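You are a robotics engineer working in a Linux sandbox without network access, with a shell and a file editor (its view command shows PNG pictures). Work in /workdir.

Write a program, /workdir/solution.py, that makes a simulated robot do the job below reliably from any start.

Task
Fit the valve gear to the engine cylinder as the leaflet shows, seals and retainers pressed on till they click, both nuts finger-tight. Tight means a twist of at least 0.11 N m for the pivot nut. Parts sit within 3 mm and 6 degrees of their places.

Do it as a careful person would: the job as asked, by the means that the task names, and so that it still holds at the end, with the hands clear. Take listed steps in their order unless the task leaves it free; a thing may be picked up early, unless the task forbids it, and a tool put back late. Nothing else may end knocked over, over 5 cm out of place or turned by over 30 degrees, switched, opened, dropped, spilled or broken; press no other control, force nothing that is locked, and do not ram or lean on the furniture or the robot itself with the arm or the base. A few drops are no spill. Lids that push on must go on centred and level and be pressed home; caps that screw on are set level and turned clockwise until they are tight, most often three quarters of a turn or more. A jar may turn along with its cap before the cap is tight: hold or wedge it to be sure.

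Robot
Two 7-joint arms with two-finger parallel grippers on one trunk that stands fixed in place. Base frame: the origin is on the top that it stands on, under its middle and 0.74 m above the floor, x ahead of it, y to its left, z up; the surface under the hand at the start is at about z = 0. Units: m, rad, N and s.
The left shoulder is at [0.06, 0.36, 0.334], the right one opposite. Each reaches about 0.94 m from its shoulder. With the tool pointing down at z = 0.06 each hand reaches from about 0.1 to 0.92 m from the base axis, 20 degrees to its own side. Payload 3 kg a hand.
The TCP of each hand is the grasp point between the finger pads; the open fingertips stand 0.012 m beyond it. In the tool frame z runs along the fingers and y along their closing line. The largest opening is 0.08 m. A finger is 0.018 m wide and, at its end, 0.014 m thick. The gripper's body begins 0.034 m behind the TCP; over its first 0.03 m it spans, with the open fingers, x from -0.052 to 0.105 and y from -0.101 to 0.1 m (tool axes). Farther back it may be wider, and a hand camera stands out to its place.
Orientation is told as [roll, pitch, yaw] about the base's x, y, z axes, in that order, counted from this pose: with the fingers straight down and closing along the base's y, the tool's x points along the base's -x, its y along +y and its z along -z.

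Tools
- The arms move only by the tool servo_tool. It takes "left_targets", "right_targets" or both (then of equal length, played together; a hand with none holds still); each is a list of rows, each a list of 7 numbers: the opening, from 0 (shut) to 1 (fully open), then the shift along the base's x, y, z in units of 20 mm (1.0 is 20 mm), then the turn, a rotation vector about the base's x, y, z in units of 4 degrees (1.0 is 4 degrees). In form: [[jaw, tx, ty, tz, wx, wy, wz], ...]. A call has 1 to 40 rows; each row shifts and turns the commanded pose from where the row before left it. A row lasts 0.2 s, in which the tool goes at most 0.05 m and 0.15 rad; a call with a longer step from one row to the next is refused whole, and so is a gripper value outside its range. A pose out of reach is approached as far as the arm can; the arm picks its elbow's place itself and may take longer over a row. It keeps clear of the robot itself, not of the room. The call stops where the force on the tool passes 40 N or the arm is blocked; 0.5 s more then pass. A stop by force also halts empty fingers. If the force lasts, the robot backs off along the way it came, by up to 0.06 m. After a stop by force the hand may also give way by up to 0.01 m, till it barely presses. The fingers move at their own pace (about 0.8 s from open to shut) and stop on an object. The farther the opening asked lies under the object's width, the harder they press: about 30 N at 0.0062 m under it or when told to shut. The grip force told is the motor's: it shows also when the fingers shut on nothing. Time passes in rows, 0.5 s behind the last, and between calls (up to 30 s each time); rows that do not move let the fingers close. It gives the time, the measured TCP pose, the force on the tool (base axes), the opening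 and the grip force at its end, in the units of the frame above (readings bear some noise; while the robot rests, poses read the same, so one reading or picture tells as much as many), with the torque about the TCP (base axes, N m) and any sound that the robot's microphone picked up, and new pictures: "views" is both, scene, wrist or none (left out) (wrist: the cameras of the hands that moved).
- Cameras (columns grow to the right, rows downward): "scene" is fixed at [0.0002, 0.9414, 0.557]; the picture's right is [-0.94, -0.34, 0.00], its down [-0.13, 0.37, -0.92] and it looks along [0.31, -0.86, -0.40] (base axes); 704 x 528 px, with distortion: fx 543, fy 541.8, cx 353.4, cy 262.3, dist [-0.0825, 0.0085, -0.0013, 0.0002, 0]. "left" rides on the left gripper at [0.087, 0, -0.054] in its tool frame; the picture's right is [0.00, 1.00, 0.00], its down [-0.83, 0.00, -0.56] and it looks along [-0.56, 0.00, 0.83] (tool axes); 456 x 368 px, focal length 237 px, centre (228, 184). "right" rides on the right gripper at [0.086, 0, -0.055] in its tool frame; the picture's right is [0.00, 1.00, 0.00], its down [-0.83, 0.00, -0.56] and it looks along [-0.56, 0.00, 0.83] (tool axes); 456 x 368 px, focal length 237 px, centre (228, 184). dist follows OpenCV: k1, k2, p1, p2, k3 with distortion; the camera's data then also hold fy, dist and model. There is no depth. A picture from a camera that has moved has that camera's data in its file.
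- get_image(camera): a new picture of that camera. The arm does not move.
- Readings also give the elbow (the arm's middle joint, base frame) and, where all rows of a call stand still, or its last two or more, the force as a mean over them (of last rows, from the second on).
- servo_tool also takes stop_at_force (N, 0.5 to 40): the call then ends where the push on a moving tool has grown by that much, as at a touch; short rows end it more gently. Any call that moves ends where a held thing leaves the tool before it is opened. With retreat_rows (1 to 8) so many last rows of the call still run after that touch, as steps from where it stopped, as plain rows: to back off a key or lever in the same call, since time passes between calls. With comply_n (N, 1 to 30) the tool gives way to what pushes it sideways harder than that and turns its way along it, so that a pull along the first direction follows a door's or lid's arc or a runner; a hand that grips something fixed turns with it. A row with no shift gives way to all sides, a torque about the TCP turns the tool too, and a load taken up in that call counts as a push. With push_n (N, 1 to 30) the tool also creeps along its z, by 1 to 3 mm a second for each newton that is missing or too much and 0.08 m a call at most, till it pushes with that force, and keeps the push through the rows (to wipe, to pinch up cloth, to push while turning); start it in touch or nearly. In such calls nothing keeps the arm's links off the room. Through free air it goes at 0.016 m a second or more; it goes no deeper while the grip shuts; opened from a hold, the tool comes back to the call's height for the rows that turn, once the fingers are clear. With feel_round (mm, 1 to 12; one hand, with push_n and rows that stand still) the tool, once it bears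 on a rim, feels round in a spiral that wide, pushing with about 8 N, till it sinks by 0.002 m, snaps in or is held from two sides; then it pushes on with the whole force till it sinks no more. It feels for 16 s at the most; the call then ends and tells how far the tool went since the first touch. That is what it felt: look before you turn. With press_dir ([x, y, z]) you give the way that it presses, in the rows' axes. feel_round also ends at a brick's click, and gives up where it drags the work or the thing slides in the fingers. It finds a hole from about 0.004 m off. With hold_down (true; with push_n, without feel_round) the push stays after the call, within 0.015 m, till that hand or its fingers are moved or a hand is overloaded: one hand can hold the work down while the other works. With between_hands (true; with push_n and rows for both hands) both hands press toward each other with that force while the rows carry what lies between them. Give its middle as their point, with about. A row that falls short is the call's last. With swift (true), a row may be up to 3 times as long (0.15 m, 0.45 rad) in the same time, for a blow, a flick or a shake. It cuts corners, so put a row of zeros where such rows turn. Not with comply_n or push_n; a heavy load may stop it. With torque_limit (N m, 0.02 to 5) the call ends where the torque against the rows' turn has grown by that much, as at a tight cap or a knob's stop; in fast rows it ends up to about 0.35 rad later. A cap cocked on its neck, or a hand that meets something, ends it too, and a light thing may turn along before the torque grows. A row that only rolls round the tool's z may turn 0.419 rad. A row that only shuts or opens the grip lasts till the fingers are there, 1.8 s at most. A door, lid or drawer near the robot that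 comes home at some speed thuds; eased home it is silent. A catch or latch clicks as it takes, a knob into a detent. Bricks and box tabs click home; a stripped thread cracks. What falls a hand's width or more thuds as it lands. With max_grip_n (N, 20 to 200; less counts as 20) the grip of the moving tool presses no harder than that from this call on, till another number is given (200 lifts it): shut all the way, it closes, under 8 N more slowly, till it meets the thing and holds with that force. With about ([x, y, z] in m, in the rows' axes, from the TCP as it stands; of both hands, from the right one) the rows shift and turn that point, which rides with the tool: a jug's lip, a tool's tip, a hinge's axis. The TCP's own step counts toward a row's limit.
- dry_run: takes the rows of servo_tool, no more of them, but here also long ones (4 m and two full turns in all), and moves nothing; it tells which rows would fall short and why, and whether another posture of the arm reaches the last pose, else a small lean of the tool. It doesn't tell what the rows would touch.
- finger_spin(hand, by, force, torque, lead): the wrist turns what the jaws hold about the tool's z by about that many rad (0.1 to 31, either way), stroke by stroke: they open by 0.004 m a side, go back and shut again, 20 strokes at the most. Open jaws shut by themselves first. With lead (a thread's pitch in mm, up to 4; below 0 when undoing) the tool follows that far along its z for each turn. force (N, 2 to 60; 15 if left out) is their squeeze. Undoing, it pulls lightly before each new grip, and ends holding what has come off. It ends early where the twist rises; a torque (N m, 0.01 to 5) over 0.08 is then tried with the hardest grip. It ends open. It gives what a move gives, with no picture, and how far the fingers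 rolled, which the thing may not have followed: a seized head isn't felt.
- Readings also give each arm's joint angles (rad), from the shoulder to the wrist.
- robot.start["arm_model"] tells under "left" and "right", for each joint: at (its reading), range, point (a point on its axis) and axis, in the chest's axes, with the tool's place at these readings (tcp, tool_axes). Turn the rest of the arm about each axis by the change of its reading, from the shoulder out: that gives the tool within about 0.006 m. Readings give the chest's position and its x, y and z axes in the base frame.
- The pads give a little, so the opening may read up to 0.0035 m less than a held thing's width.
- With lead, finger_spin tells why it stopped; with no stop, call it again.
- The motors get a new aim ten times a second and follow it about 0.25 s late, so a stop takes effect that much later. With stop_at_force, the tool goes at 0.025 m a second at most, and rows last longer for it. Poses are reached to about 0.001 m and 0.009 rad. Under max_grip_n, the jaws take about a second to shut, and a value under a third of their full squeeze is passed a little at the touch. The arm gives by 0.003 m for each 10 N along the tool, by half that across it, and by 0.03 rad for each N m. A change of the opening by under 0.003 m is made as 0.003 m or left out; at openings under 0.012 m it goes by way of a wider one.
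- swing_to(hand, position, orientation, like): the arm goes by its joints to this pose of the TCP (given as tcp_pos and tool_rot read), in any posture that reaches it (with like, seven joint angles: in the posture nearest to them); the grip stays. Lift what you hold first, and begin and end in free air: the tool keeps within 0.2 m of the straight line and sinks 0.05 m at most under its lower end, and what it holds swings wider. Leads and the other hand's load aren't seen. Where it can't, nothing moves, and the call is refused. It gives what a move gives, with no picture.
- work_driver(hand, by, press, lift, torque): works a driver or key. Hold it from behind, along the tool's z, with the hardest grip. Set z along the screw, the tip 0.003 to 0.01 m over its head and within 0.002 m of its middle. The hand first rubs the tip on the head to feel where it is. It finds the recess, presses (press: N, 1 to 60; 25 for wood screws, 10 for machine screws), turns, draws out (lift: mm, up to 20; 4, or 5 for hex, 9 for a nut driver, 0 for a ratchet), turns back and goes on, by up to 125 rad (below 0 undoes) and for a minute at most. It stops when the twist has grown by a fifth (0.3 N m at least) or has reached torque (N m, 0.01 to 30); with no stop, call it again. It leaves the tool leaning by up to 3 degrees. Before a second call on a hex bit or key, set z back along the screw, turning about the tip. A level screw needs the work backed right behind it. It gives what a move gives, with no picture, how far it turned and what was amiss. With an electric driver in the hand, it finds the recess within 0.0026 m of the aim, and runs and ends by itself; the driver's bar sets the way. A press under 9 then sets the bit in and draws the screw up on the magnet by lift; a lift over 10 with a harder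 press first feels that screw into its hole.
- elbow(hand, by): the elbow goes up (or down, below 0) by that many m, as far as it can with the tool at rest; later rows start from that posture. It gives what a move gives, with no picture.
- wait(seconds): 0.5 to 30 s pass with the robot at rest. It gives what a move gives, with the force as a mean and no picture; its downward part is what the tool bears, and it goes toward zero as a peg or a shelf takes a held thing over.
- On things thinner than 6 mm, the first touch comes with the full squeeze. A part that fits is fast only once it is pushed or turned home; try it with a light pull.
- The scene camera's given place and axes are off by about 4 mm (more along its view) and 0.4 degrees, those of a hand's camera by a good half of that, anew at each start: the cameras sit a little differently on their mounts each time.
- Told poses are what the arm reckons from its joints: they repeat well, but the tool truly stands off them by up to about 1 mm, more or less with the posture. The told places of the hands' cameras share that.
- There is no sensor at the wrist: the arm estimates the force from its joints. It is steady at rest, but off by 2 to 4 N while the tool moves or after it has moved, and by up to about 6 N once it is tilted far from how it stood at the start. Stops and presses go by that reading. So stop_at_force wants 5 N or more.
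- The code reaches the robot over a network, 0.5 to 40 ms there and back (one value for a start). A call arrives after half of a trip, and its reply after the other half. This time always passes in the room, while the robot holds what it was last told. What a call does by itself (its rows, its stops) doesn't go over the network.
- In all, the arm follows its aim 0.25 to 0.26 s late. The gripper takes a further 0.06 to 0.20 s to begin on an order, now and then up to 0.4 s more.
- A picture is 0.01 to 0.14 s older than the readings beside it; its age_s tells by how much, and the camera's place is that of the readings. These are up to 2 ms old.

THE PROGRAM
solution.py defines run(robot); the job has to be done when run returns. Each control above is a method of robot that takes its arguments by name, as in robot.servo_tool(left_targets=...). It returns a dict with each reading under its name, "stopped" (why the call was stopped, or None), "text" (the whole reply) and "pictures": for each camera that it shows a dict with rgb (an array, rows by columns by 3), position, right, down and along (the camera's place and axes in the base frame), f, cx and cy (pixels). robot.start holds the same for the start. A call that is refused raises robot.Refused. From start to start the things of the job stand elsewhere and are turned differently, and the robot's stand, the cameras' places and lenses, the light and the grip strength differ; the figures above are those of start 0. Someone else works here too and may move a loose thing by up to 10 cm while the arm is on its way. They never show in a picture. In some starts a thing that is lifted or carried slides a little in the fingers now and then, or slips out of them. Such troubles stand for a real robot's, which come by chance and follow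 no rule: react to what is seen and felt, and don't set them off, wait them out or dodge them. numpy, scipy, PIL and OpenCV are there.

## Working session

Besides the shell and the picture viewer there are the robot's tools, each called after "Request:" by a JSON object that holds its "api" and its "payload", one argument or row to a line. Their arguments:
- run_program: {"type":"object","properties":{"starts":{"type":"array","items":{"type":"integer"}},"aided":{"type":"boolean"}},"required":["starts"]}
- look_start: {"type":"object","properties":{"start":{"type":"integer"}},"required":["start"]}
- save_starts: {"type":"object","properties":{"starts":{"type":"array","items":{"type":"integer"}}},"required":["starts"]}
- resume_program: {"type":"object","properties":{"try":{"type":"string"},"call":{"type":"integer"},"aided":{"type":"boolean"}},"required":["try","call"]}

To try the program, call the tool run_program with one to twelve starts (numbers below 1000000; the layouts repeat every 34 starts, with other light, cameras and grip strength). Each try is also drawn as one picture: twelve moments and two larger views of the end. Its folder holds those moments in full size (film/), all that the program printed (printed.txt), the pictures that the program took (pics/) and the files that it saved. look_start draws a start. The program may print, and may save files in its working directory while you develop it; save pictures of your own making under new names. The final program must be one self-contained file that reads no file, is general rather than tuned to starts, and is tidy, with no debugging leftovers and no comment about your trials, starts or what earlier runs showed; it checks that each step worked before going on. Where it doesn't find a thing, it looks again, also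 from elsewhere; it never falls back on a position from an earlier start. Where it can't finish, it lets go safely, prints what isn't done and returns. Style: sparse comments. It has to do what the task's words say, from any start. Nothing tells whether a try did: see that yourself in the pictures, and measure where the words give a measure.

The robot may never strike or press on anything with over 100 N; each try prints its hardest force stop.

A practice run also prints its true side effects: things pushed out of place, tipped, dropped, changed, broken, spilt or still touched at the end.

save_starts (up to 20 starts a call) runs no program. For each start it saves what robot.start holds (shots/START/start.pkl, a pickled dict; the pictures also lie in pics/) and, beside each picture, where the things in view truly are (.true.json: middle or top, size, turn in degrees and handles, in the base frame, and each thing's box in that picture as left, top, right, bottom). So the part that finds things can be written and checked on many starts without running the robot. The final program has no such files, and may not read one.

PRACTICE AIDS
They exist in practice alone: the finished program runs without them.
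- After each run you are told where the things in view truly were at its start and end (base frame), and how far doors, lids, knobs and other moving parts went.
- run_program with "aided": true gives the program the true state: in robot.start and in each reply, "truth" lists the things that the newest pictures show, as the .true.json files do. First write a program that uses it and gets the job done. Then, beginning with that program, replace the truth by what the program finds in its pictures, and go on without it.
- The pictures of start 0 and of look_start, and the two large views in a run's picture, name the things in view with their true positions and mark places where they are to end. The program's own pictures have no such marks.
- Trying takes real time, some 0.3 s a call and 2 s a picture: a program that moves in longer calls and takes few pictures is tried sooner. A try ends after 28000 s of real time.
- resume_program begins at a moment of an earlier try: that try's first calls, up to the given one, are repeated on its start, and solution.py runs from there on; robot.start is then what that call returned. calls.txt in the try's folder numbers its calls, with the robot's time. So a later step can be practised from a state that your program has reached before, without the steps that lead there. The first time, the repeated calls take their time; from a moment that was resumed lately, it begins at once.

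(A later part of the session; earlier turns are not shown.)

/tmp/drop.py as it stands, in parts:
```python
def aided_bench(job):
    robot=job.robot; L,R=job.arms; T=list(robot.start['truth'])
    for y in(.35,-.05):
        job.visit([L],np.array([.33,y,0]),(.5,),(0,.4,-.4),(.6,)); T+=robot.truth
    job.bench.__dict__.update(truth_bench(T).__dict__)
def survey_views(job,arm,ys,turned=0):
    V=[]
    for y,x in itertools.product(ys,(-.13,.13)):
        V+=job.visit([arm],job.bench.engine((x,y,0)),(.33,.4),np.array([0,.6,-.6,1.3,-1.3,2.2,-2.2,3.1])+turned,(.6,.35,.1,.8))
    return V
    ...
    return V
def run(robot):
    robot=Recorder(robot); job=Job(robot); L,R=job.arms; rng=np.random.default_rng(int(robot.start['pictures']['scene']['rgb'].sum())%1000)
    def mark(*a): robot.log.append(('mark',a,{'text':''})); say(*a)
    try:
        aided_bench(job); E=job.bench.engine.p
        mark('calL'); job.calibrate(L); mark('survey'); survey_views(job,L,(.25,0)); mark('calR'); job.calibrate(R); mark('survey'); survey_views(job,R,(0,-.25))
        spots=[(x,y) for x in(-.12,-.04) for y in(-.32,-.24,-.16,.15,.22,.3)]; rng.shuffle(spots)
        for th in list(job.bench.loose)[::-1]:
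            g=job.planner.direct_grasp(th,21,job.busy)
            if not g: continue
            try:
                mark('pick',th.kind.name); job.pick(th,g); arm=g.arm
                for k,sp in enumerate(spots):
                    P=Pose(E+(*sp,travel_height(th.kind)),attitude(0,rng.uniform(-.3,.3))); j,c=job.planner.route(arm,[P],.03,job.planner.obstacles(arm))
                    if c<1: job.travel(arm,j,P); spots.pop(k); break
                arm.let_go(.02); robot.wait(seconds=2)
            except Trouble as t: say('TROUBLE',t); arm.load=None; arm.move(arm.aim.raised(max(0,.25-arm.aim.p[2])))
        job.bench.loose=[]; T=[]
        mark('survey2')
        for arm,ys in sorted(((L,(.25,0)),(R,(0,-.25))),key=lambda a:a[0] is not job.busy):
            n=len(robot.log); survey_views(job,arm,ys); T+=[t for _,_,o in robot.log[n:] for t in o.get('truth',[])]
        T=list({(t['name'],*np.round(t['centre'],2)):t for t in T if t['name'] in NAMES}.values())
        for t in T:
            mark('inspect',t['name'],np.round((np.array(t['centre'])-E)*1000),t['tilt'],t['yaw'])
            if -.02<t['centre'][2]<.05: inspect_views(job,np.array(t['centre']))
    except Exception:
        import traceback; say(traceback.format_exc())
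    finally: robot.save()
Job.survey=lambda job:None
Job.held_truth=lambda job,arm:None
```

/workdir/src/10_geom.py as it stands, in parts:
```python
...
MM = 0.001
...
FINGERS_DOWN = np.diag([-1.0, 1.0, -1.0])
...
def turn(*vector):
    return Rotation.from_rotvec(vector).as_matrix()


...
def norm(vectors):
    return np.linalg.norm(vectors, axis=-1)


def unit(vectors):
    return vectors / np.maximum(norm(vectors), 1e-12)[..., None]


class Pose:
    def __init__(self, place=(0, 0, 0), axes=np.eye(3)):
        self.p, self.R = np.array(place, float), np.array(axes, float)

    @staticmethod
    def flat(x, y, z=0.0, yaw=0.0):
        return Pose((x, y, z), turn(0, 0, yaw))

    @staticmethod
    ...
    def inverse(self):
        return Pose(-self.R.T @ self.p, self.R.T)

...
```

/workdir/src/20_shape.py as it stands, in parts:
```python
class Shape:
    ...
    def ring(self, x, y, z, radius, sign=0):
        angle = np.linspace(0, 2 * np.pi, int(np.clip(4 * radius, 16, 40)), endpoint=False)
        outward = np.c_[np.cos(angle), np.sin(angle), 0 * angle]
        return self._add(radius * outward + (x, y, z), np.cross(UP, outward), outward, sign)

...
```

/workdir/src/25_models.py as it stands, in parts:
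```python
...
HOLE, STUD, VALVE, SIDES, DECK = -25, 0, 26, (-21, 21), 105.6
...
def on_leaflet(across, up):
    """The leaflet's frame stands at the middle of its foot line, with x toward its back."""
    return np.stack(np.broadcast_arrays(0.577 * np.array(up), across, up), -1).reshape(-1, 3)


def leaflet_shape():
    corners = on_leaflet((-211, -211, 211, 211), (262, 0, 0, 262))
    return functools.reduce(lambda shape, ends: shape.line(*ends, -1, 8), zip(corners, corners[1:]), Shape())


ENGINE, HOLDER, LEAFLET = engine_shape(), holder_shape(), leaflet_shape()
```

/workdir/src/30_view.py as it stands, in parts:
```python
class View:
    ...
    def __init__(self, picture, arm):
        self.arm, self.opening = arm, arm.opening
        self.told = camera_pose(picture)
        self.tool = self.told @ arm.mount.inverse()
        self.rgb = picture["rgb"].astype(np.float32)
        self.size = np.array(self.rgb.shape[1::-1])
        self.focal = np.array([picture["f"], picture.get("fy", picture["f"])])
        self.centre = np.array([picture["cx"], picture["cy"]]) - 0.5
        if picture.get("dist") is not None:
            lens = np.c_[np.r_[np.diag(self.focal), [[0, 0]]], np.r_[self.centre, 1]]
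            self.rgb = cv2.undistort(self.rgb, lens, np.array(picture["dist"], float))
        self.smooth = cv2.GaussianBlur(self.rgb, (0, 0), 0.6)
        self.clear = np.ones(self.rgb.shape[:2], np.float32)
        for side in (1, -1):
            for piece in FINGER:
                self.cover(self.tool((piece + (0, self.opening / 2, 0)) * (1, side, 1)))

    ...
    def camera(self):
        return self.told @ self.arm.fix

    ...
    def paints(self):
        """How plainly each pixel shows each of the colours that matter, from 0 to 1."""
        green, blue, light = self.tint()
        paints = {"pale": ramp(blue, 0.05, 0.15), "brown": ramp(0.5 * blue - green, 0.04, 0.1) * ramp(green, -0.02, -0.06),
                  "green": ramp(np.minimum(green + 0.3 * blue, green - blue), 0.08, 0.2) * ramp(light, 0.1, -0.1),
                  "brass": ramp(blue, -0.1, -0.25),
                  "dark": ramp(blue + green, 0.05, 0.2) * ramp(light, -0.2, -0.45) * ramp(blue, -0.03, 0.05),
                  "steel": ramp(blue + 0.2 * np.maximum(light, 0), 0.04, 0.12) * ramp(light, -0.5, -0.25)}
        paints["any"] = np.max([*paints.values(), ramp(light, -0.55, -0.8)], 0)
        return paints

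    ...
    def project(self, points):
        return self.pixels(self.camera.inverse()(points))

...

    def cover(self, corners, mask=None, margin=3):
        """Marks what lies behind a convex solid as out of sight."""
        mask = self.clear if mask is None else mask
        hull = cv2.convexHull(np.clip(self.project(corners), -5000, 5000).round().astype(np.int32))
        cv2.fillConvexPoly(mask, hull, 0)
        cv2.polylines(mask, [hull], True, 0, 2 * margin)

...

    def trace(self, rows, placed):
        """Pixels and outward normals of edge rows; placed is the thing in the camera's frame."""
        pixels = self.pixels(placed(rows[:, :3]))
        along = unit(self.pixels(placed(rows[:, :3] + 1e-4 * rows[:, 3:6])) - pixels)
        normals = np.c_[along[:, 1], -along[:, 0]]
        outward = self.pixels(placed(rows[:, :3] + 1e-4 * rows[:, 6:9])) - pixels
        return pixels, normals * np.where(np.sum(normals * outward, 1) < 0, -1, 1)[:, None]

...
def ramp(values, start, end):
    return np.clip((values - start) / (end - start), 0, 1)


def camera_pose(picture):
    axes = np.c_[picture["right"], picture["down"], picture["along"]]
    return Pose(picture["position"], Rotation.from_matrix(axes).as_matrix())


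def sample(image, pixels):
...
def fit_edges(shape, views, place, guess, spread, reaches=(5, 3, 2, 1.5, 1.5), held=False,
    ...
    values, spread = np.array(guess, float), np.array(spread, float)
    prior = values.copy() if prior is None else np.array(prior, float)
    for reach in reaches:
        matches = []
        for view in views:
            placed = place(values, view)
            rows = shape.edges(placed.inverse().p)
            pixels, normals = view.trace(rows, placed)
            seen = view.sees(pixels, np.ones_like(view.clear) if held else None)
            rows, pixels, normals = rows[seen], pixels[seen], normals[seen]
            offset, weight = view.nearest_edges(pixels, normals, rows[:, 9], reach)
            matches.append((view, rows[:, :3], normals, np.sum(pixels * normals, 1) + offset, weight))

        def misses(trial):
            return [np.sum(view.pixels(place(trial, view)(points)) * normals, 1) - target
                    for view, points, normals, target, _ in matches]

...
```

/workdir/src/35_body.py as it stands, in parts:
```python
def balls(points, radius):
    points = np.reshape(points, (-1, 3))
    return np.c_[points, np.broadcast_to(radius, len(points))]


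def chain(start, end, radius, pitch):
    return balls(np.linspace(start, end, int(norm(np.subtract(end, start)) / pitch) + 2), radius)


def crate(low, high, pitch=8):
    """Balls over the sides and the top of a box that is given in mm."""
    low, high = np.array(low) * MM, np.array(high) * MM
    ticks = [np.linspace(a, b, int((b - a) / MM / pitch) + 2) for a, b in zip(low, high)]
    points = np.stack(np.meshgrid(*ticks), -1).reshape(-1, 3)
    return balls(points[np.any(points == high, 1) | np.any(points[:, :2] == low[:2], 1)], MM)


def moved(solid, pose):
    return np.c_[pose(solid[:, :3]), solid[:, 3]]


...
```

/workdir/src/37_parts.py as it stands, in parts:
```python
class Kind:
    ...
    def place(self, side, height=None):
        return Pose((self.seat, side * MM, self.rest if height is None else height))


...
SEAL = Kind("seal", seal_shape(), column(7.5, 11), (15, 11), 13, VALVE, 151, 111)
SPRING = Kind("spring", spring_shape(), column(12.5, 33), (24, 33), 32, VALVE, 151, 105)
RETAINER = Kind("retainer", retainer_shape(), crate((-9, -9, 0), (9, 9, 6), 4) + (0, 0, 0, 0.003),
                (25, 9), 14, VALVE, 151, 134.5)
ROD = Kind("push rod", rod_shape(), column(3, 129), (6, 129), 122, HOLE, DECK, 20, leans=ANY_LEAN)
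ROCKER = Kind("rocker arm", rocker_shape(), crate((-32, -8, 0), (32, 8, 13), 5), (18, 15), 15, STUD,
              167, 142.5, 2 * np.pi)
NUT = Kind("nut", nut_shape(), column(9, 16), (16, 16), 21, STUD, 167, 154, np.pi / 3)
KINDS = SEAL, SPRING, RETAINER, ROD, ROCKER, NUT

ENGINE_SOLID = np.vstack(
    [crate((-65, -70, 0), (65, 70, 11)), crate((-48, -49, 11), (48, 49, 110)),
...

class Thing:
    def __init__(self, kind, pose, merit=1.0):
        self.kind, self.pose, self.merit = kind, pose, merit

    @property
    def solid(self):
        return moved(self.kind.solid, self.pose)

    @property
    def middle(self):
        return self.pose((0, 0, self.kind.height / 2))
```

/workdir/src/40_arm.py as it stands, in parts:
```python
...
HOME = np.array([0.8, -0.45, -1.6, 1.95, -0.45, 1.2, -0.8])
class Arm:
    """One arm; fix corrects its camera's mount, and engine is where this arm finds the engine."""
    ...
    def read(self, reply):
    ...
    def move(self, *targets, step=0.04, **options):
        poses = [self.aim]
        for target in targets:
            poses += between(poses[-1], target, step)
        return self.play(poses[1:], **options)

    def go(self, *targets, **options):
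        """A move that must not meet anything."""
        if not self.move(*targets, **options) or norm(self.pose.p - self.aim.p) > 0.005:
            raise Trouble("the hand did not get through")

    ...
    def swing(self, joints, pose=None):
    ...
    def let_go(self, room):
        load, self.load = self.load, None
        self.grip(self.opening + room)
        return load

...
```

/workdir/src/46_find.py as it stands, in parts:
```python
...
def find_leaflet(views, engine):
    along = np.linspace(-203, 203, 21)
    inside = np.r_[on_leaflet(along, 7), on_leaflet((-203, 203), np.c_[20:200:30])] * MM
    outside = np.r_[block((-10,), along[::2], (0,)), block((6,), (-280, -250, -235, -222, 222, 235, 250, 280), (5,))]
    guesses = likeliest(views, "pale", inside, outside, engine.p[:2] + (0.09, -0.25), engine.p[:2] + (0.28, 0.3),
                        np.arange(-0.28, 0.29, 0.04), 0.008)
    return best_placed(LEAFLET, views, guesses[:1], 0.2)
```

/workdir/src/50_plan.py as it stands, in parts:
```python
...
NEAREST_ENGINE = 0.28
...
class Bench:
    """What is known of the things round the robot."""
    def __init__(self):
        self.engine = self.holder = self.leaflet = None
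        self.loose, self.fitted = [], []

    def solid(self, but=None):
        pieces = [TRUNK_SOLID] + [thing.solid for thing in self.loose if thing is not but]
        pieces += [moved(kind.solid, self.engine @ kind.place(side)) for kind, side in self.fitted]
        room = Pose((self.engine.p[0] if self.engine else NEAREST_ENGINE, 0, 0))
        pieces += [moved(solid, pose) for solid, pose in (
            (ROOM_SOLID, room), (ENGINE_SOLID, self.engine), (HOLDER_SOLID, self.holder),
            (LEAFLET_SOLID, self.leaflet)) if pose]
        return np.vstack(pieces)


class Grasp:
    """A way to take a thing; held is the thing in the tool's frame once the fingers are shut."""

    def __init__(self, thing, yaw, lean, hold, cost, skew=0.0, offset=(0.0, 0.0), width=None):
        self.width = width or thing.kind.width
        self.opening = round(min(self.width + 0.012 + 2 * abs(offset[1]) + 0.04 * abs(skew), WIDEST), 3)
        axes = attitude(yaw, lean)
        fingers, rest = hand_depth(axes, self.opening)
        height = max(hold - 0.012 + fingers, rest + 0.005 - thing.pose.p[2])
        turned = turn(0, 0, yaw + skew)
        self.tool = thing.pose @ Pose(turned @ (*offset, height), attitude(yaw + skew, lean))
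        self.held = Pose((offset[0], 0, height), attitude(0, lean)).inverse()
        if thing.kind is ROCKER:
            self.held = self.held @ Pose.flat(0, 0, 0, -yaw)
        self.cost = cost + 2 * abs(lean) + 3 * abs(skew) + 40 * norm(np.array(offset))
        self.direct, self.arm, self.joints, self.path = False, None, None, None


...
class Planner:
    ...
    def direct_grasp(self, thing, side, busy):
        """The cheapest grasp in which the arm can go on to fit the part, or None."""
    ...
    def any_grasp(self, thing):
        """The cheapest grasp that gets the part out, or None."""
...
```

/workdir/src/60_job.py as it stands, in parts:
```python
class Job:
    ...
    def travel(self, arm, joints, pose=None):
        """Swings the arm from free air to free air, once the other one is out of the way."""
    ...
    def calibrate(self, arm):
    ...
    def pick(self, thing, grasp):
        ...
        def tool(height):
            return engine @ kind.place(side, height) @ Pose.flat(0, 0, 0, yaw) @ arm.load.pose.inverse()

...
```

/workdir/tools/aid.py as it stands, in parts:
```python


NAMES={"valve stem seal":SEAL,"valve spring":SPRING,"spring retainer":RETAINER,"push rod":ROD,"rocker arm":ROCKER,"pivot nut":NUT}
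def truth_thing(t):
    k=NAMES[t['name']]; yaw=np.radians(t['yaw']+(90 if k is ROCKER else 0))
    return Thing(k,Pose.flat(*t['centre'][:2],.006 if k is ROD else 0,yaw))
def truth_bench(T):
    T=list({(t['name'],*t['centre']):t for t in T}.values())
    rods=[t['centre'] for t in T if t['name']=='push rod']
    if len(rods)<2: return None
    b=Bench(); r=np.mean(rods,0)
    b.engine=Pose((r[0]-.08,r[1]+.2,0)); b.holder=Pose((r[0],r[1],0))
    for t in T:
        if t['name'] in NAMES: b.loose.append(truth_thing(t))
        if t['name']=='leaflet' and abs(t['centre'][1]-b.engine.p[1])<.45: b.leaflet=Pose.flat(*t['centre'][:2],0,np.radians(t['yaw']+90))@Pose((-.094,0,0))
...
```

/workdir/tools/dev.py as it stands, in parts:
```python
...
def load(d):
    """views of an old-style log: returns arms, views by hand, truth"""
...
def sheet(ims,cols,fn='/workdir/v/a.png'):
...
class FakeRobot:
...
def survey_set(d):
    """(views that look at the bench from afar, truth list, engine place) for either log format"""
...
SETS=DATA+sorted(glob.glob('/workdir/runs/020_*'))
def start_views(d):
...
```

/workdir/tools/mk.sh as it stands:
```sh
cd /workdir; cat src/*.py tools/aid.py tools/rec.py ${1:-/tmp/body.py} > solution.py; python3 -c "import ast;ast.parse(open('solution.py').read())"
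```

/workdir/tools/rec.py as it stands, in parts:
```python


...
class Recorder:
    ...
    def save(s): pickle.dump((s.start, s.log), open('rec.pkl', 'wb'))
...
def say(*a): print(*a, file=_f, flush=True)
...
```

```bash
cd /workdir && sed -i 's/shape.line(\*ends, -1, 8)/shape.line(*ends, 0, 8)/' src/25_models.py && cat > /tmp/s8.py <<'E'
exec(open('/workdir/tools/dev.py').read())
bp=best_placed
for d in SETS:
    V,T,E=survey_set(d)
    lf=[t for t in T if t['name']=='leaflet' and abs(t['centre'][1]-E[1])<.45][0]; LF=Pose.flat(*lf['centre'][:2],0,np.radians(lf['yaw']+90))@Pose((-.094,0,0))
    H=[v for v in V if v.camera.p[2]>.45]+start_views(d)
    f=lambda p,q,y:None if p is None else np.round([*(p.p-q)[:2]*1000,np.degrees(p.yaw-y)],1)
    best_placed=lambda s,v,g,l:g[0]; l0=find_leaflet(H,Pose(E)); best_placed=bp; l=find_leaflet(H,Pose(E)); s=bp.last
    l2=bp(LEAFLET,V+start_views(d),[l0],0)
    print(d[-8:],f(l0,LF.p,LF.yaw),f(l,LF.p,LF.yaw),*s,f(l2,LF.p,LF.yaw))
E
OMP_NUM_THREADS=1 python3 /tmp/s8.py
```

```text
8_start1 [-0.7 -4.5  0.1] [-1.2 -4.4  0.3] [0.87 0.08 0.99 0.27] [-1.7 -3.   0.1]
8_start4 [-5.1  1.3  0.3] [-1.4 -3.3  0.1] [0.92 0.51 0.93 0.5 ] [-1.3 -3.6  0.3]
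9_start0 [-3.  -3.4 -1. ] [-5.2 -0.7 -0.1] [0.62 0.44 0.97 0.48] [-6.1 -0.9 -0. ]
_start12 [-2.4 -5.3 -1.5] [-2.9 -7.2 -0.3] [0.97 0.22 0.78 0.55] [-1.5 -0.1 -0.3]
_start16 [-1.  -0.4 -1. ] [-2.7  0.4 -0.1] [0.88 0.1  0.73 0.96] [-3.2  2.1 -0.4]
_start17 [ 1.9 -4.7  0.3] [-0.8  1.5 -0.1] [0.81 0.98 0.56 0.84] [-1.5  1.   0.2]
_start18 [-2.1 -7.1 -0.7] [ -1.1 -10.4  -0.1] [0.43 0.62 0.55 0.5 ] [-1.7 -9.5 -0.1]
9_start2 [-5.  -1.4 -1. ] [-3.6 -1.5 -0.3] [0.49 0.98 0.96 0.97] [-2.9 -1.  -0.5]
_start25 [2. 2. 0.] [ 0.6  5.2 -1.5] [0.57 0.42 0.67 0.76] [ 0.2  3.3 -0.5]
_start31 [-1.7 -0.1 -1.8] [-5.3  1.3 -0.3] [0.07 0.33 0.5  0.97] [ 0.5 -1.4 -0.5]
9_start6 [ 1.6 -1.8 -0.4] [-0.8 -2.2  0.2] [0.53 0.65 0.97 0.5 ] [-1.5 -0.1  0.1]
9_start8 [ 0.8  2.4 -0.6] [-1.  -1.  -0.3] [0.43 0.65 0.82 0.78] [-1.4  2.5  0.1]
_start34 [-3.  -3.4 -1. ] [ 1.3  0.7 -0.6] [0.11 0.25 0.87 0.94] [ 0.1  0.2 -0.7]
_start55 [3.  0.4 1. ] [0.4 2.1 0.2] [0.51 0.1  0.98 0.71] [0.2 1.4 0.3]
```

```bash
cd /workdir && python3 - <<'E'
p='src/30_view.py'; s=open(p).read()
a=s.index('    def cover(self'); b=s.index('    def trace(')
s=s[:a]+'''    def cover(self, solid):
        """Marks the picture as out of sight within the hull of these balls."""
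        local = self.camera.inverse()(solid[:, :3])
        ahead = local[:, 2] > 0.02
        if ahead.any():
            radii = 2 + self.focal[0] * solid[ahead, 3] / local[ahead, 2]
            rims = self.pixels(local[ahead])[:, None] + radii[:, None, None] * circle(8)[:, :2]
            hull = cv2.convexHull(np.clip(rims, -5000, 5000).round().astype(np.int32).reshape(-1, 2))
            cv2.fillConvexPoly(self.clear, hull, 0)

    def sees(self, pixels, covered_too=False):
        inside = np.all((pixels > 3) & (pixels < self.size - 4), -1)
        return inside & (covered_too | (sample(self.clear, pixels) > 0.99))

'''+s[b:]
s=s.replace("self.cover(self.tool((piece + (0, self.opening / 2, 0)) * (1, side, 1)))","self.cover(balls(self.tool((piece + (0, self.opening / 2, 0)) * (1, side, 1)), 0.0003))")
s=s.replace("view.sees(pixels, np.ones_like(view.clear) if held else None)","view.sees(pixels, held)")
open(p,'w').write(s)
p='src/10_geom.py'; s=open(p).read()
s=s.replace('''class Pose:''','''def circle(count):
    angles = np.linspace(0, 2 * np.pi, count, endpoint=False)
    return np.c_[np.cos(angles), np.sin(angles), np.zeros(count)]


class Pose:''')
open(p,'w').write(s)
p='src/20_shape.py'; s=open(p).read()
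s=s.replace('''        angle = np.linspace(0, 2 * np.pi, int(np.clip(4 * radius, 16, 40)), endpoint=False)
        outward = np.c_[np.cos(angle), np.sin(angle), 0 * angle]
''','''        outward = circle(int(np.clip(4 * radius, 16, 40)))
''')
open(p,'w').write(s)
p='src/37_parts.py'; s=open(p).read()
a=s.index('ENGINE_SOLID ='); b=s.index('class Thing')
s=s[:a]+'''# What stands in the way, as convex pieces made of balls.
ENGINE_PIECES = [crate((-65, -70, 0), (65, 70, 11)), crate((-48, -49, 11), (48, 49, 110)),
                 crate((-20, -57, 20), (58, 57, 97))] \\
    + [chain((x * MM, y * MM, 0.105), (x * MM, y * MM, top * MM), radius * MM, 0.004)
       for y in SIDES for x, top, radius in ((STUD, 148, 5.4), (STUD, 163, 4), (VALVE, 148, 3.3))]
HOLDER_PIECES = [crate((-29, -45, 0), (29, 45, 41))]
LEAFLET_PIECES = [np.r_[balls(on_leaflet(np.r_[-215:216:10], np.c_[0:266:10]) * MM, 0.004),
                        np.vstack([chain((0, y, 0), (0.17, y, z), 0.004, 0.012)
                                   for y in (-0.21, 0.21) for z in np.linspace(0, 0.25, 12)])]]
TRUNK_PIECES = [chain((0, 0, 0), (0, 0, 0.04), 0.047, 0.01), crate((-90, -28, 60), (62, 28, 95), 10),
                chain((0, 0, 0.09), (-0.05, 0, 0.7), 0.03, 0.02)]
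# Two huge balls stand for the wall behind the engine and for the shelf that juts out above it.
ROOM = balls([(100.41, 0, 0.3), (60.39, 0, 80.6)], 100.0)


'''+s[b:]
open(p,'w').write(s)
p='src/50_plan.py'; s=open(p).read()
a=s.index('    def solid(self, but=None):'); b=s.index('class Grasp')
s=s[:a]+'''    def fixtures(self):
        pieces = TRUNK_PIECES + [moved(kind.solid, self.engine @ kind.place(side)) for kind, side in self.fitted]
        for some, pose in (ENGINE_PIECES, self.engine), (HOLDER_PIECES, self.holder), (LEAFLET_PIECES, self.leaflet):
            pieces += [moved(piece, pose) for piece in some if pose]
        return pieces

    def solid(self, but=None):
        room = ROOM + (self.engine.p[0] if self.engine else NEAREST_ENGINE, 0, 0, 0)
        return np.vstack([room, self.clutter, *self.fixtures()]
                         + [thing.solid for thing in self.loose if thing is not but])


'''+s[b:]
s=s.replace("self.loose, self.fitted = [], []","self.loose, self.fitted, self.clutter = [], [], np.zeros((0, 4))")
open(p,'w').write(s)
E
cat >> src/46_find.py <<'E'


class Chart:
    """The colours just above the bench, as the views agree on them, on a grid round the engine."""
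    PITCH = 0.0015

    def __init__(self, views, engine):
        xs, ys = np.arange(0.0, engine.p[0] + 0.4, self.PITCH), engine.p[1] + np.arange(-0.65, 0.42, self.PITCH)
        self.places = np.stack(np.meshgrid(xs, ys, [0.009], indexing="ij"), -1)[:, :, 0]
        total, sums = np.zeros(self.places.shape[:2], np.float32), {}
        for view in views:
            pixels = view.project(self.places)
            weight = np.float32(view.sees(pixels) * (0.3 / norm(self.places - view.camera.p)) ** 3)
            total += weight
            for name, paint in view.paints.items():
                sums[name] = sums.get(name, 0) + weight * sample(paint, pixels)
        self.seen = total > 0.1
        self.paints = {name: value / (total + 0.03) for name, value in sums.items()}
E
cat >> tools/dev.py <<'E'
def bench_of(T,E):
    b=Bench(); b.engine=Pose(E); b.holder=Pose(E+(.08,-.2,0))
    lf=[t for t in T if t['name']=='leaflet' and abs(t['centre'][1]-E[1])<.45][0]; b.leaflet=Pose.flat(*lf['centre'][:2],0,np.radians(lf['yaw']+90))@Pose((-.094,0,0))
    return b
def calibrated(d):
    V,T,E=survey_set(d); b=bench_of(T,E); bodies=[Arm(FakeRobot(0),h).body for h in('left','right')]
    for h in('left','right'):
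        C=[v for v in V if v.arm.name==h and v.camera.p[2]<.315 and norm((v.tool.p-E)[:2])<.08]
        if len(C)>2: C[0].arm.fix=calibrate(Pose(E),C)[0]
    for v in V:
        v.paints
        for p in b.fixtures()+[x.stand for x in bodies]: v.cover(p)
    return V,T,b
E
cat > /tmp/s9.py <<'E'
exec(open('/workdir/tools/dev.py').read())
import time
ims=[]
for d in (SETS[2],SETS[6],SETS[-1]):
    V,T,b=calibrated(d); t0=time.time(); c=Chart(V,b.engine); print(time.time()-t0); P=c.paints
    im=np.dstack([P['dark']+.5*P['steel'],P['green']+.5*P['steel']+.6*P['brass'],P['brass']+.5*P['steel']+.4*P['brown']]); im[~c.seen]=.2
    ims+=[np.clip(im*255,0,255).astype(np.uint8)[:470],np.dstack([P['any']*255]*3).astype(np.uint8)[:470]]
sheet(ims,2)
E
OMP_NUM_THREADS=1 python3 /tmp/s9.py
```

```text
1.010756492614746
0.8710763454437256
0.8877835273742676
```

View /workdir/v/a.png

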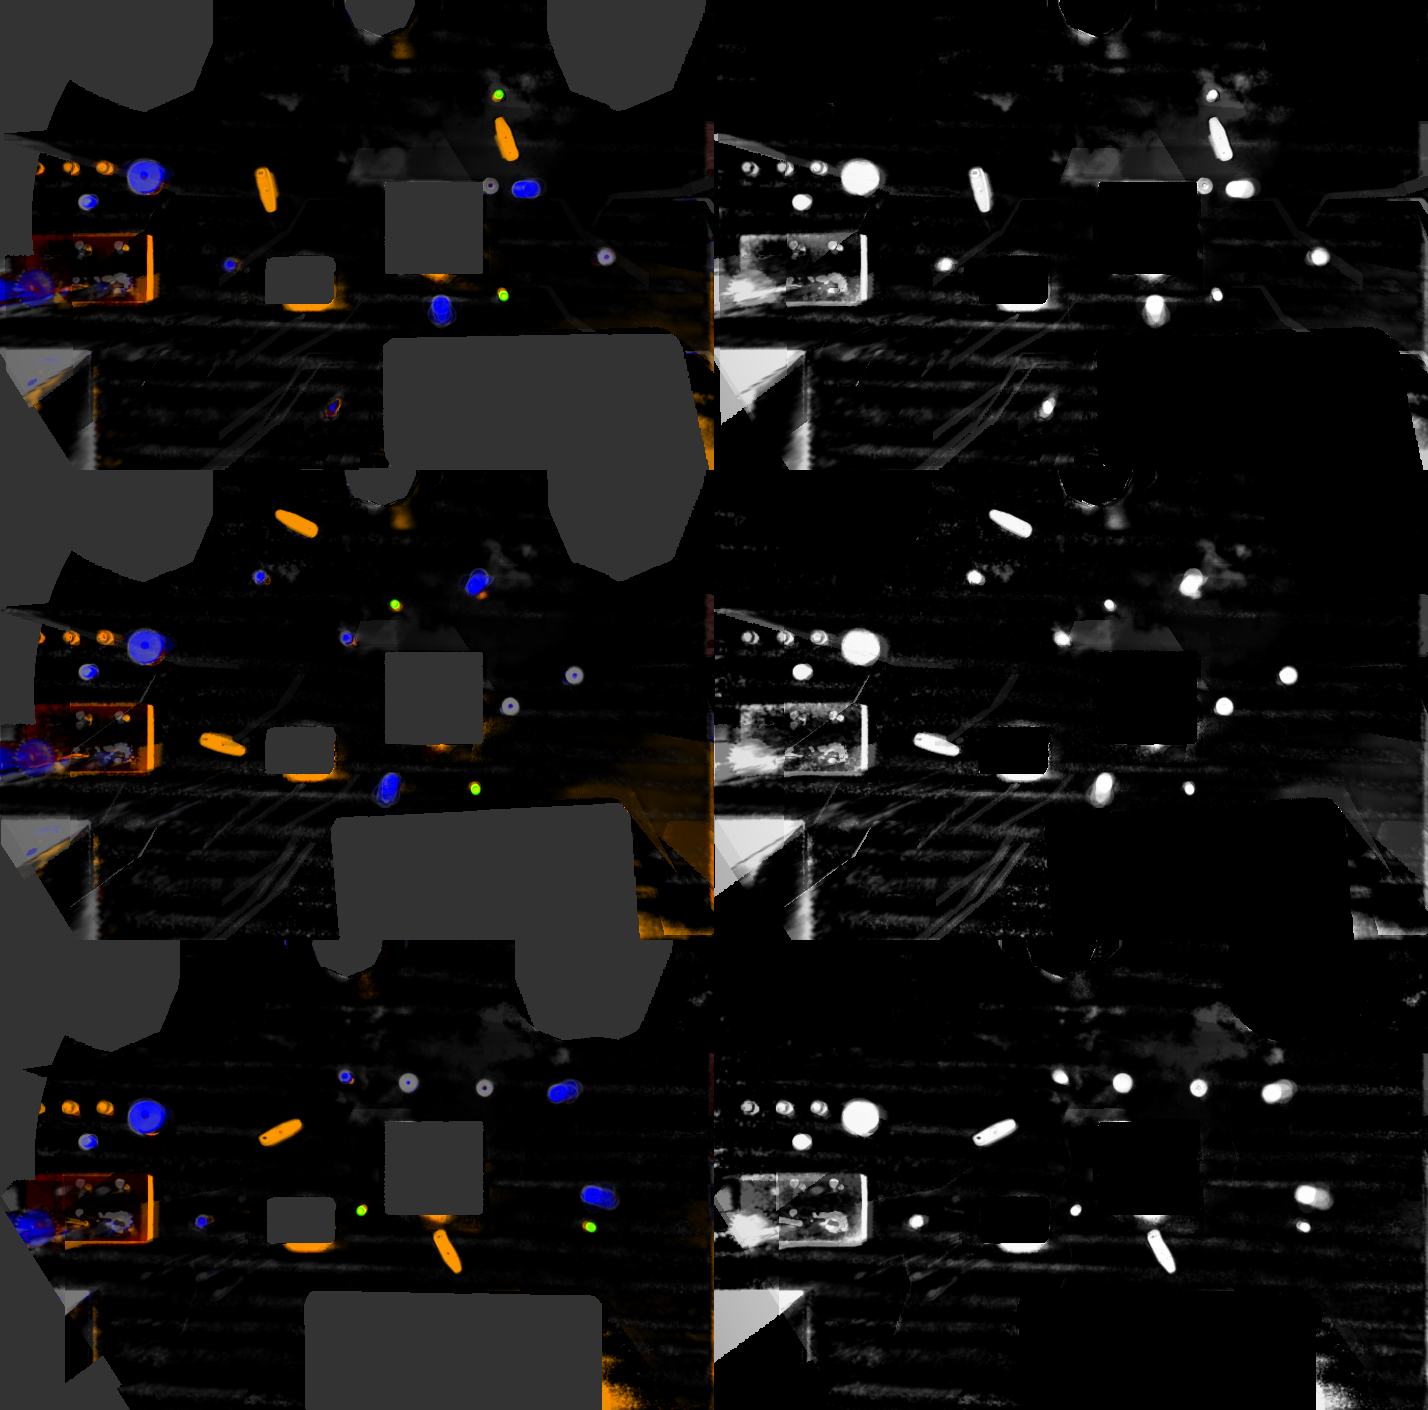

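```bash
cd /workdir && python3 - <<'E'
p='src/30_view.py'; s=open(p).read()
s=s.replace('"brass": ramp(blue, -0.1, -0.25),','"brass": ramp(blue - 0.3 * np.minimum(light, 0), -0.08, -0.22),')
s=s.replace('''np.max([*paints.values(), ramp(light, -0.55, -0.8)], 0)''','''np.max([*paints.values()], 0)''')
open(p,'w').write(s)
E
cat >> src/46_find.py <<'E'

    def spots(self, paint, length, width):
        """Merit, place and direction of the patches of this paint and size (mm)."""
        ticks = np.arange(-(length // 3 + 9), length // 3 + 10) * self.PITCH / MM
        grid = np.stack(np.meshgrid(ticks, ticks, indexing="ij"), -1)
        yaws = np.arange(0, np.pi, width / length / 2) if length > width else [0.0]
        merits = []
        for yaw in yaws:
            local = np.abs(grid @ turn(0, 0, yaw)[:2, :2])
            beyond = norm(np.maximum(local - ((length - width) / 2, 0), 0)) - width / 2
            inside, around = beyond < 0, (beyond > 4) & (beyond < 9)
            merits.append(cv2.filter2D(self.paints[paint], -1, inside / inside.sum() - 1.3 * around / around.sum()))
        merit, best = np.max(merits, 0), np.argmax(merits, 0)
        peaks = np.argwhere((merit > 0.25) & (merit == ndimage.maximum_filter(merit, 13)))
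        return [(merit[i, j], self.places[i, j] * (1, 1, 0), yaws[best[i, j]]) for i, j in peaks]
E
cat > /tmp/s10.py <<'E'
exec(open('/workdir/tools/dev.py').read())
import time
SP={SEAL:('green',10,10),SPRING:('dark',24,24),RETAINER:('steel',22,22),ROCKER:('brass',62,16),NUT:('dark',14,14),ROD:('steel',125,6)}
for d in SETS:
    V,T,b=calibrated(d); c=Chart(V,b.engine); out=d[-7:]
    for k,a in SP.items():
        S=sorted(c.spots(*a),key=lambda s:-s[0]); tr=[truth_thing(t) for t in T if t['name'] in NAMES]
        out+=' |'+k.name[:3]
        for m,p,y in S:
            t=min(tr,key=lambda t:norm((t.pose.p-p)[:2])); e=norm((t.pose.p-p)[:2])
            out+=' %.2f'%m+(':%d'%(e*1000) if t.kind is k and e<.015 else t.kind.name[:2] if e<.03 else 'N' if p[1]<b.engine.p[1]-.4 else '(%d,%d)'%tuple((p-b.engine.p)[:2]*1000))
    print(out)
E
OMP_NUM_THREADS=1 python3 /tmp/s10.py
```

```text
_start1 |sea 0.96:1 0.88:0 |spr 0.66:3 0.65:1 0.58N 0.41nu 0.34nu |ret 0.88:1 0.77:2 0.46N 0.31N 0.30N 0.28N 0.28N 0.25N |roc 0.89:1 0.78:0 0.38(119,-189) 0.33(131,-161) 0.31N 0.30N |nut 0.71:4 0.69:2 0.64N 0.48sp 0.41sp 0.31N 0.26N 0.26N 0.26sp 0.26N |pus 0.29N 0.26N 0.25(381,-162)
_start4 |sea 0.94:0 0.89:1 |spr 0.68:0 0.64:1 0.49N 0.44N 0.39N 0.32nu 0.26N |ret 0.88:1 0.76:2 0.62N 0.33ro 0.29N 0.28N 0.28N 0.27nu 0.25N |roc 0.85:0 0.45:2 |nut 0.80N 0.58:1 0.55N 0.45N 0.44sp 0.44sp 0.36N 0.35:3 0.26N |pus 0.33N 0.29N 0.27N
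_start0 |sea 0.97:1 0.93:1 |spr 0.63:0 0.62:1 0.51N 0.36N 0.35nu 0.28N |ret 0.74:3 0.63:1 0.59N 0.43N 0.35N 0.34(-284,-93) 0.32N 0.32N 0.30N 0.28N |roc 0.86:1 0.80:1 0.42(335,416) 0.42(120,-188) 0.33N 0.30N |nut 0.63N 0.62:3 0.39sp 0.39:0 0.37sp 0.37sp 0.31N 0.27N 0.26N |pus 0.30N 0.28N 0.27N
start12 |sea 0.90:0 0.86:0 |spr 0.67:2 0.64:2 0.46N 0.38nu 0.35nu 0.25N |ret 0.87:1 0.60N 0.41:4 0.32N 0.28N |roc 0.84:1 0.83:3 0.25N |nut 0.76:3 0.67N 0.61:4 0.49sp 0.48sp 0.31sp 0.26sp |pus 0.38(380,-114)
start16 |sea 0.97:0 0.87:1 |spr 0.66:1 0.65:2 0.46N 0.42nu 0.35nu 0.33N 0.26N |ret 0.87:1 0.84:0 0.58N 0.32N 0.32nu 0.30N 0.27N 0.26N 0.25(-80,-116) |roc 0.88:1 0.83:1 |nut 0.70:3 0.68:2 0.57N 0.45sp 0.39sp 0.35N 0.33N 0.30sp |pus 0.31N 0.29N 0.28N 0.25N
start17 |sea 0.96:1 0.89:1 |spr 0.67:2 0.64:2 0.55N 0.36nu 0.30nu 0.25N |ret 0.83:1 0.50N 0.37(-231,-90) 0.37N 0.31:2 0.28N 0.28N 0.26N 0.26nu |roc 0.93:1 0.89:0 0.34N 0.27N |nut 0.68:4 0.66N 0.56:1 0.51sp 0.47sp 0.27sp 0.27N |pus 0.30N 0.27(146,-216) 0.26N 0.26N 0.26(146,-192)
start18 |sea 0.97:0 0.88:1 |spr 0.67:0 0.61:1 0.52N 0.39nu 0.36nu 0.28N |ret 0.86:0 0.84:0 0.54N 0.31N 0.30N 0.28(-286,-92) 0.26N 0.26nu |roc 0.92:2 0.84:0 0.30N 0.30N |nut 0.75:2 0.68:1 0.63N 0.49sp 0.48sp |pus 0.26N 0.26N 0.26N
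_start2 |sea 0.95:0 0.85:0 |spr 0.69:2 0.66:1 0.50N 0.46nu 0.40N 0.40nu 0.26N |ret 0.82:1 0.79:0 0.59N 0.36N 0.35N 0.33N 0.32N 0.30N 0.28N 0.27N 0.27N 0.27nu 0.26(-286,-92) |roc 0.89:1 0.84:2 0.49(335,222) 0.37(353,237) 0.36(309,221) 0.33N 0.32N |nut 0.81:3 0.70:2 0.65N 0.48sp 0.47sp 0.32sp |pus 0.30N 0.29N 0.29N 0.28N
start25 |sea 0.97:0 0.94:1 |spr 0.69:1 0.65:1 0.48N 0.46N 0.43nu 0.40N 0.30nu 0.29N |ret 0.69:1 0.62:1 0.48N 0.39ro 0.30N 0.28N 0.25nu 0.25N 0.25N |roc 0.75:2 0.37:3 |nut 0.79N 0.75:3 0.58N 0.56:2 0.49N 0.42sp 0.41sp 0.38N 0.35N 0.34N 0.31N |pus 0.30N 0.30N 0.28N 0.28N 0.28N 0.28N
start31 |sea 0.85:1 0.76:1 |spr 0.75:0 0.68:1 0.49N 0.44nu 0.31nu 0.28N |ret 0.90:0 0.63N 0.59:1 0.39N 0.36(-283,-92) 0.31N 0.31N 0.30N 0.29N 0.29N 0.28sp 0.27N 0.25N |roc 0.93:1 0.71:0 0.34(329,288) 0.30N 0.29(345,354) 0.27N 0.26(330,329) |nut 0.78:2 0.61N 0.60:1 0.52sp 0.47sp 0.29sp |pus 0.32N 0.30N 0.29N
_start6 |sea 0.94:1 0.94:1 |spr 0.66:3 0.64:1 0.50N 0.48nu 0.28nu 0.25N |ret 0.85:0 0.83:0 0.59N 0.35N 0.35N 0.32N 0.29N 0.27N 0.26N |roc 0.87:1 0.72:1 0.32N 0.30(335,284) 0.29N |nut 0.83:2 0.68N 0.54sp 0.52:0 0.44sp 0.44sp 0.31sp 0.27N |pus 0.32N 0.29N 0.28N 0.27N
_start8 |sea 0.85:0 0.81:1 |spr 0.68:1 0.64:1 0.51N 0.35nu 0.35nu 0.26N 0.25N |ret 0.90:1 0.56:0 0.49N 0.30nu 0.29N 0.28N 0.25N 0.25nu |roc 0.89:1 0.81:0 0.31N 0.31N |nut 0.63N 0.63:1 0.62:1 0.45sp 0.37sp 0.27sp |pus 0.29N 0.26N
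start34 |sea 0.95:0 0.95:0 |spr 0.66:3 0.63:2 0.50N 0.44N 0.31nu 0.26N |ret 0.76:1 0.70:1 0.56N 0.34N 0.33N 0.28N 0.26N 0.26N |roc 0.88:2 0.85:1 0.43(119,-186) 0.40(339,419) 0.28N |nut 0.66:0 0.59N 0.56:2 0.40sp 0.38sp 0.34sp 0.34N 0.33sp 0.25N |pus 0.30N 0.28N
start55 |sea 0.96:1 0.96:0 |spr 0.69:1 0.68:1 0.51N 0.36nu 0.36nu 0.29N 0.25N |ret 0.78:1 0.77:0 0.56N 0.37N 0.33nu 0.28N 0.28N 0.27N 0.26(-165,192) |roc 0.92:0 0.92:1 0.37(351,260) 0.26N 0.26N |nut 0.72:2 0.69:1 0.64N 0.51N 0.46sp 0.45sp |pus 0.34N 0.31N 0.27N
```

```bash
cd /workdir && python3 - <<'E'
s=open('/tmp/drop.py').read()
head=s[:s.index('def survey_views')]
open('/tmp/show.py','w').write(head+'''
def run(robot):
    robot=Recorder(robot); job=Job(robot); L,R=job.arms
    def mark(*a): robot.log.append(('mark',a,{'text':''})); say(*a)
    try:
        aided_bench(job); job.calibrate(L); job.planner.arms=[L,R]
        cam=camera_pose(robot.start['pictures']['scene']); spot=cam((0,0,.13)); d=-cam.R[:,2]
        R.body.route=lambda *a:(None,np.inf)
        for kind in KINDS:
            for th in [t for t in job.bench.loose if t.kind is kind]:
                g=job.planner.direct_grasp(th,21,L) or job.planner.any_grasp(th)
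                if not g: continue
                mark('pick',kind.name); job.pick(th,g); back=(L.joints,L.aim)
                for z,rollv in((d,0),(unit(d+.9*cam.R[:,1]),0),(cam.R[:,1],0)):
                    y=unit(np.cross(z,cam.R[:,1] if z is d else -cam.R[:,2]))
                    if kind is ROCKER and z is not d: y=np.cross(z,y)
                    for s in(1,-1):
                        A=np.c_[np.cross(s*y,z),s*y,z]; P=Pose(spot-A@(0,0,.12 if kind is ROD else .015),A)
                        try:
                            L.read(robot.swing_to(hand='left',position=P.p.tolist(),orientation=Rotation.from_matrix(P.R@FINGERS_DOWN).as_euler('xyz').tolist()))
                            robot.get_image(camera='scene'); robot.log[-1][2]['held']=(kind.name,(L.pose@L.load.pose).p,(L.pose@L.load.pose).R); break
                        except robot.Refused as e: say('ref',str(e)[:80])
                L.swing(*back); L.go(*g.path[1:-1]); L.move(g.tool,step=.002,stop_at_force=7); L.let_go(.012); L.go(*g.path[-2::-1]); job.bench.loose.append(th)
                break
    except Exception:
        import traceback; say(traceback.format_exc())
    finally: robot.save()
Job.survey=lambda job:None
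Job.held_truth=lambda job,arm:None
''')
E
sh tools/mk.sh /tmp/show.py
```

```text
(no output)
```

Request:
{"api": "run_program", "payload": {
  "starts": [16],
  "aided": true
}}

```text
start 16: the program ran to its end; ended at 46 s after 41 calls; force stops 0; side effects: ohv seal0 is still touched; picture: runs/021_start16/film.png
truly, at the start (base frame, m): valve spring middle [0.372, 0.389, 0.017], turned -91.0 degrees; push rod middle [0.42, 0.104, 0.071], turned -90.0 degrees; rocker arm middle [0.44, 0.41, 0.007], turned 28.0 degrees; valve spring middle [0.244, 0.394, 0.017], turned 168.0 degrees; push rod middle [0.42, 0.056, 0.071], turned -90.0 degrees; rocker arm middle [0.287, 0.129, 0.007], turned -155.0 degrees; valve stem seal middle [0.371, 0.52, 0.006], turned -72.0 degrees; spring retainer middle [0.304, 0.426, 0.005], turned -10.0 degrees; pivot nut middle [0.221, 0.038, 0.008], turned 45.0 degrees; valve stem seal middle [0.235, 0.265, 0.006], turned 25.0 degrees; spring retainer middle [0.449, 0.292, 0.005], turned 41.0 degrees; pivot nut middle [0.319, -0.083, 0.008], turned 63.0 degrees; leaflet middle [0.629, 0.384, 0.133], turned -89.0 degrees; input shaft middle [0.425, -0.175, 0.052], turned -90.0 degrees
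truly, at the end (base frame, m): valve spring middle [0.372, 0.389, 0.017], turned -91.0 degrees; rocker arm middle [0.44, 0.41, 0.007], turned 28.0 degrees; valve spring middle [0.244, 0.394, 0.017], turned 168.0 degrees; rocker arm middle [0.287, 0.129, 0.007], turned -155.0 degrees; valve stem seal middle [0.107, 0.904, 0.516], turned -177.0 degrees; spring retainer middle [0.304, 0.426, 0.005], turned -10.0 degrees; pivot nut middle [0.221, 0.038, 0.008], turned 45.0 degrees; valve stem seal middle [0.235, 0.265, 0.006], turned 25.0 degrees; spring retainer middle [0.449, 0.292, 0.005], turned 41.0 degrees; pivot nut middle [0.319, -0.083, 0.008], turned 63.0 degrees; gear cover middle [0.395, -0.65, 0.023], turned -90.0 degrees; clogged filter middle [0.29, -1.01, 0.023], turned -90.0 degrees; cluster gear middle [0.265, -0.61, 0.016], turned -90.0 degrees
```

```bash
cd /workdir && cut -c1-220 runs/021_start16/log.txt | tail -12; python3 - <<'E'
import pickle,numpy as np
st,log=pickle.load(open('/workdir/runs/021_start16/rec.pkl','rb'))
for n,k,o in log[-8:]: print(n,np.round(k.get('position',0),3) if n=='swing_to' else '',o.get('left_tcp_pos'),o.get('left_joint angles'))
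print(st['pictures']['scene']['position'])
E
```

```text
              ~~~~~~~~~~~~~~~~~~~^^^^^^^^^^^^^^^^^^^^^^^^^^^^^^^^^^^^^^^^^^
                                  orientation=angles.tolist(), like=joints.tolist()))
                                  ^^^^^^^^^^^^^^^^^^^^^^^^^^^^^^^^^^^^^^^^^^^^^^^^^^
  File "solution.py", line 1360, in call
    o = getattr(s._r, name)(**k); s.log.append((name, k, o))
           ~~~~~~~~~~~~^^
Refused: it found no way there; nothing moved

get_image  None None
servo_tool  [0.3699, 0.5196, 0.0132] [-2.255, -0.77, 2.133, 2.658, 1.559, 0.632, -3.299]
get_image  None None
servo_tool  [0.3709, 0.5194, 0.225] [-1.517, -0.874, 1.101, 2.761, 0.883, 1.087, -2.909]
swing_to [0.108 0.901 0.508] [0.1084, 0.9009, 0.5076] [0.607, 0.707, -2.009, 2.478, -2.279, 0.934, -3.302]
get_image  None None
swing_to [0.109 0.899 0.518] [0.1093, 0.8996, 0.5186] [0.169, 1.042, -2.173, 2.114, -1.958, -0.45, -3.527]
get_image  None None
[0.0536 1.0171 0.5741]
```

```bash
cd /workdir && python3 - <<'E'
s=open('/tmp/show.py').read()
s=s.replace("back=(L.joints,L.aim)","back=[(L.joints,L.aim)]; job.travel(L,HOME); back.append((L.joints,L.aim))")
s=s.replace("robot.get_image(camera='scene');","back.append((L.joints,L.pose)); robot.get_image(camera='scene');")
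s=s.replace("L.swing(*back);","[L.swing(*b) for b in back[-2:0:-1]]; job.travel(L,*back[0]);")
open('/tmp/show.py','w').write(s)
E
sh tools/mk.sh /tmp/show.py
cat > /tmp/s11.py <<'E'
exec(open('/workdir/tools/dev.py').read())
st,log=pickle.load(open(sys.argv[1]+'/rec.pkl','rb')); ims=[]
for n,k,o in log:
    if 'held' in o:
        p=o['pictures']['scene']; im=p['rgb'][262-130:262+130,353-150:353+150,::-1]; ims.append(cv2.resize(im,None,fx=1,fy=1,interpolation=cv2.INTER_CUBIC))
sheet(ims,6)
E
python3 /tmp/s11.py runs/021_start16
```

```text
(no output)
```

Request:
{"api": "run_program", "payload": {
  "starts": [16],
  "aided": true
}}

```text
start 16: the program ran to its end; ended at 211 s after 142 calls; force stops 1, the hardest at 40 N; side effects: ohv rod0 is still touched; picture: runs/022_start16/film.png
truly, at the start (base frame, m): valve spring middle [0.372, 0.389, 0.017], turned -91.0 degrees; push rod middle [0.42, 0.104, 0.071], turned -90.0 degrees; rocker arm middle [0.44, 0.41, 0.007], turned 28.0 degrees; valve spring middle [0.244, 0.394, 0.017], turned 168.0 degrees; push rod middle [0.42, 0.056, 0.071], turned -90.0 degrees; rocker arm middle [0.287, 0.129, 0.007], turned -155.0 degrees; valve stem seal middle [0.371, 0.52, 0.006], turned -72.0 degrees; spring retainer middle [0.304, 0.426, 0.005], turned -10.0 degrees; pivot nut middle [0.221, 0.038, 0.008], turned 45.0 degrees; valve stem seal middle [0.235, 0.265, 0.006], turned 25.0 degrees; spring retainer middle [0.449, 0.292, 0.005], turned 41.0 degrees; pivot nut middle [0.319, -0.083, 0.008], turned 63.0 degrees; leaflet middle [0.629, 0.384, 0.133], turned -89.0 degrees; input shaft middle [0.425, -0.175, 0.052], turned -90.0 degrees
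truly, at the end (base frame, m): valve spring middle [0.372, 0.39, 0.017], turned -90.0 degrees; push rod middle [0.426, 0.104, 0.105], turned -102.0 degrees; rocker arm middle [0.44, 0.41, 0.007], turned 28.0 degrees; valve spring middle [0.244, 0.394, 0.017], turned 168.0 degrees; push rod middle [0.42, 0.056, 0.071], turned -90.0 degrees; rocker arm middle [0.287, 0.129, 0.007], turned -155.0 degrees; valve stem seal middle [0.371, 0.52, 0.006], turned -85.0 degrees; spring retainer middle [0.304, 0.424, 0.005], turned -10.0 degrees; pivot nut middle [0.221, 0.038, 0.008], turned 45.0 degrees; valve stem seal middle [0.235, 0.265, 0.006], turned 25.0 degrees; spring retainer middle [0.449, 0.292, 0.005], turned 41.0 degrees; pivot nut middle [0.319, -0.083, 0.008], turned 63.0 degrees; input shaft middle [0.425, -0.175, 0.052], turned -90.0 degrees; dowel pin middle [0.372, -0.175, 0.023], turned -90.0 degrees; drive pulley middle [0.265, -0.15, 0.008], turned -90.0 degrees; leaflet middle [0.629, 0.384, 0.133], turned -89.0 degrees
```

```bash
cd /workdir && sed -i 's/for kind in KINDS:/for kind in (ROCKER,NUT):/' /tmp/show.py && sh tools/mk.sh /tmp/show.py
```

```text
(no output)
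```

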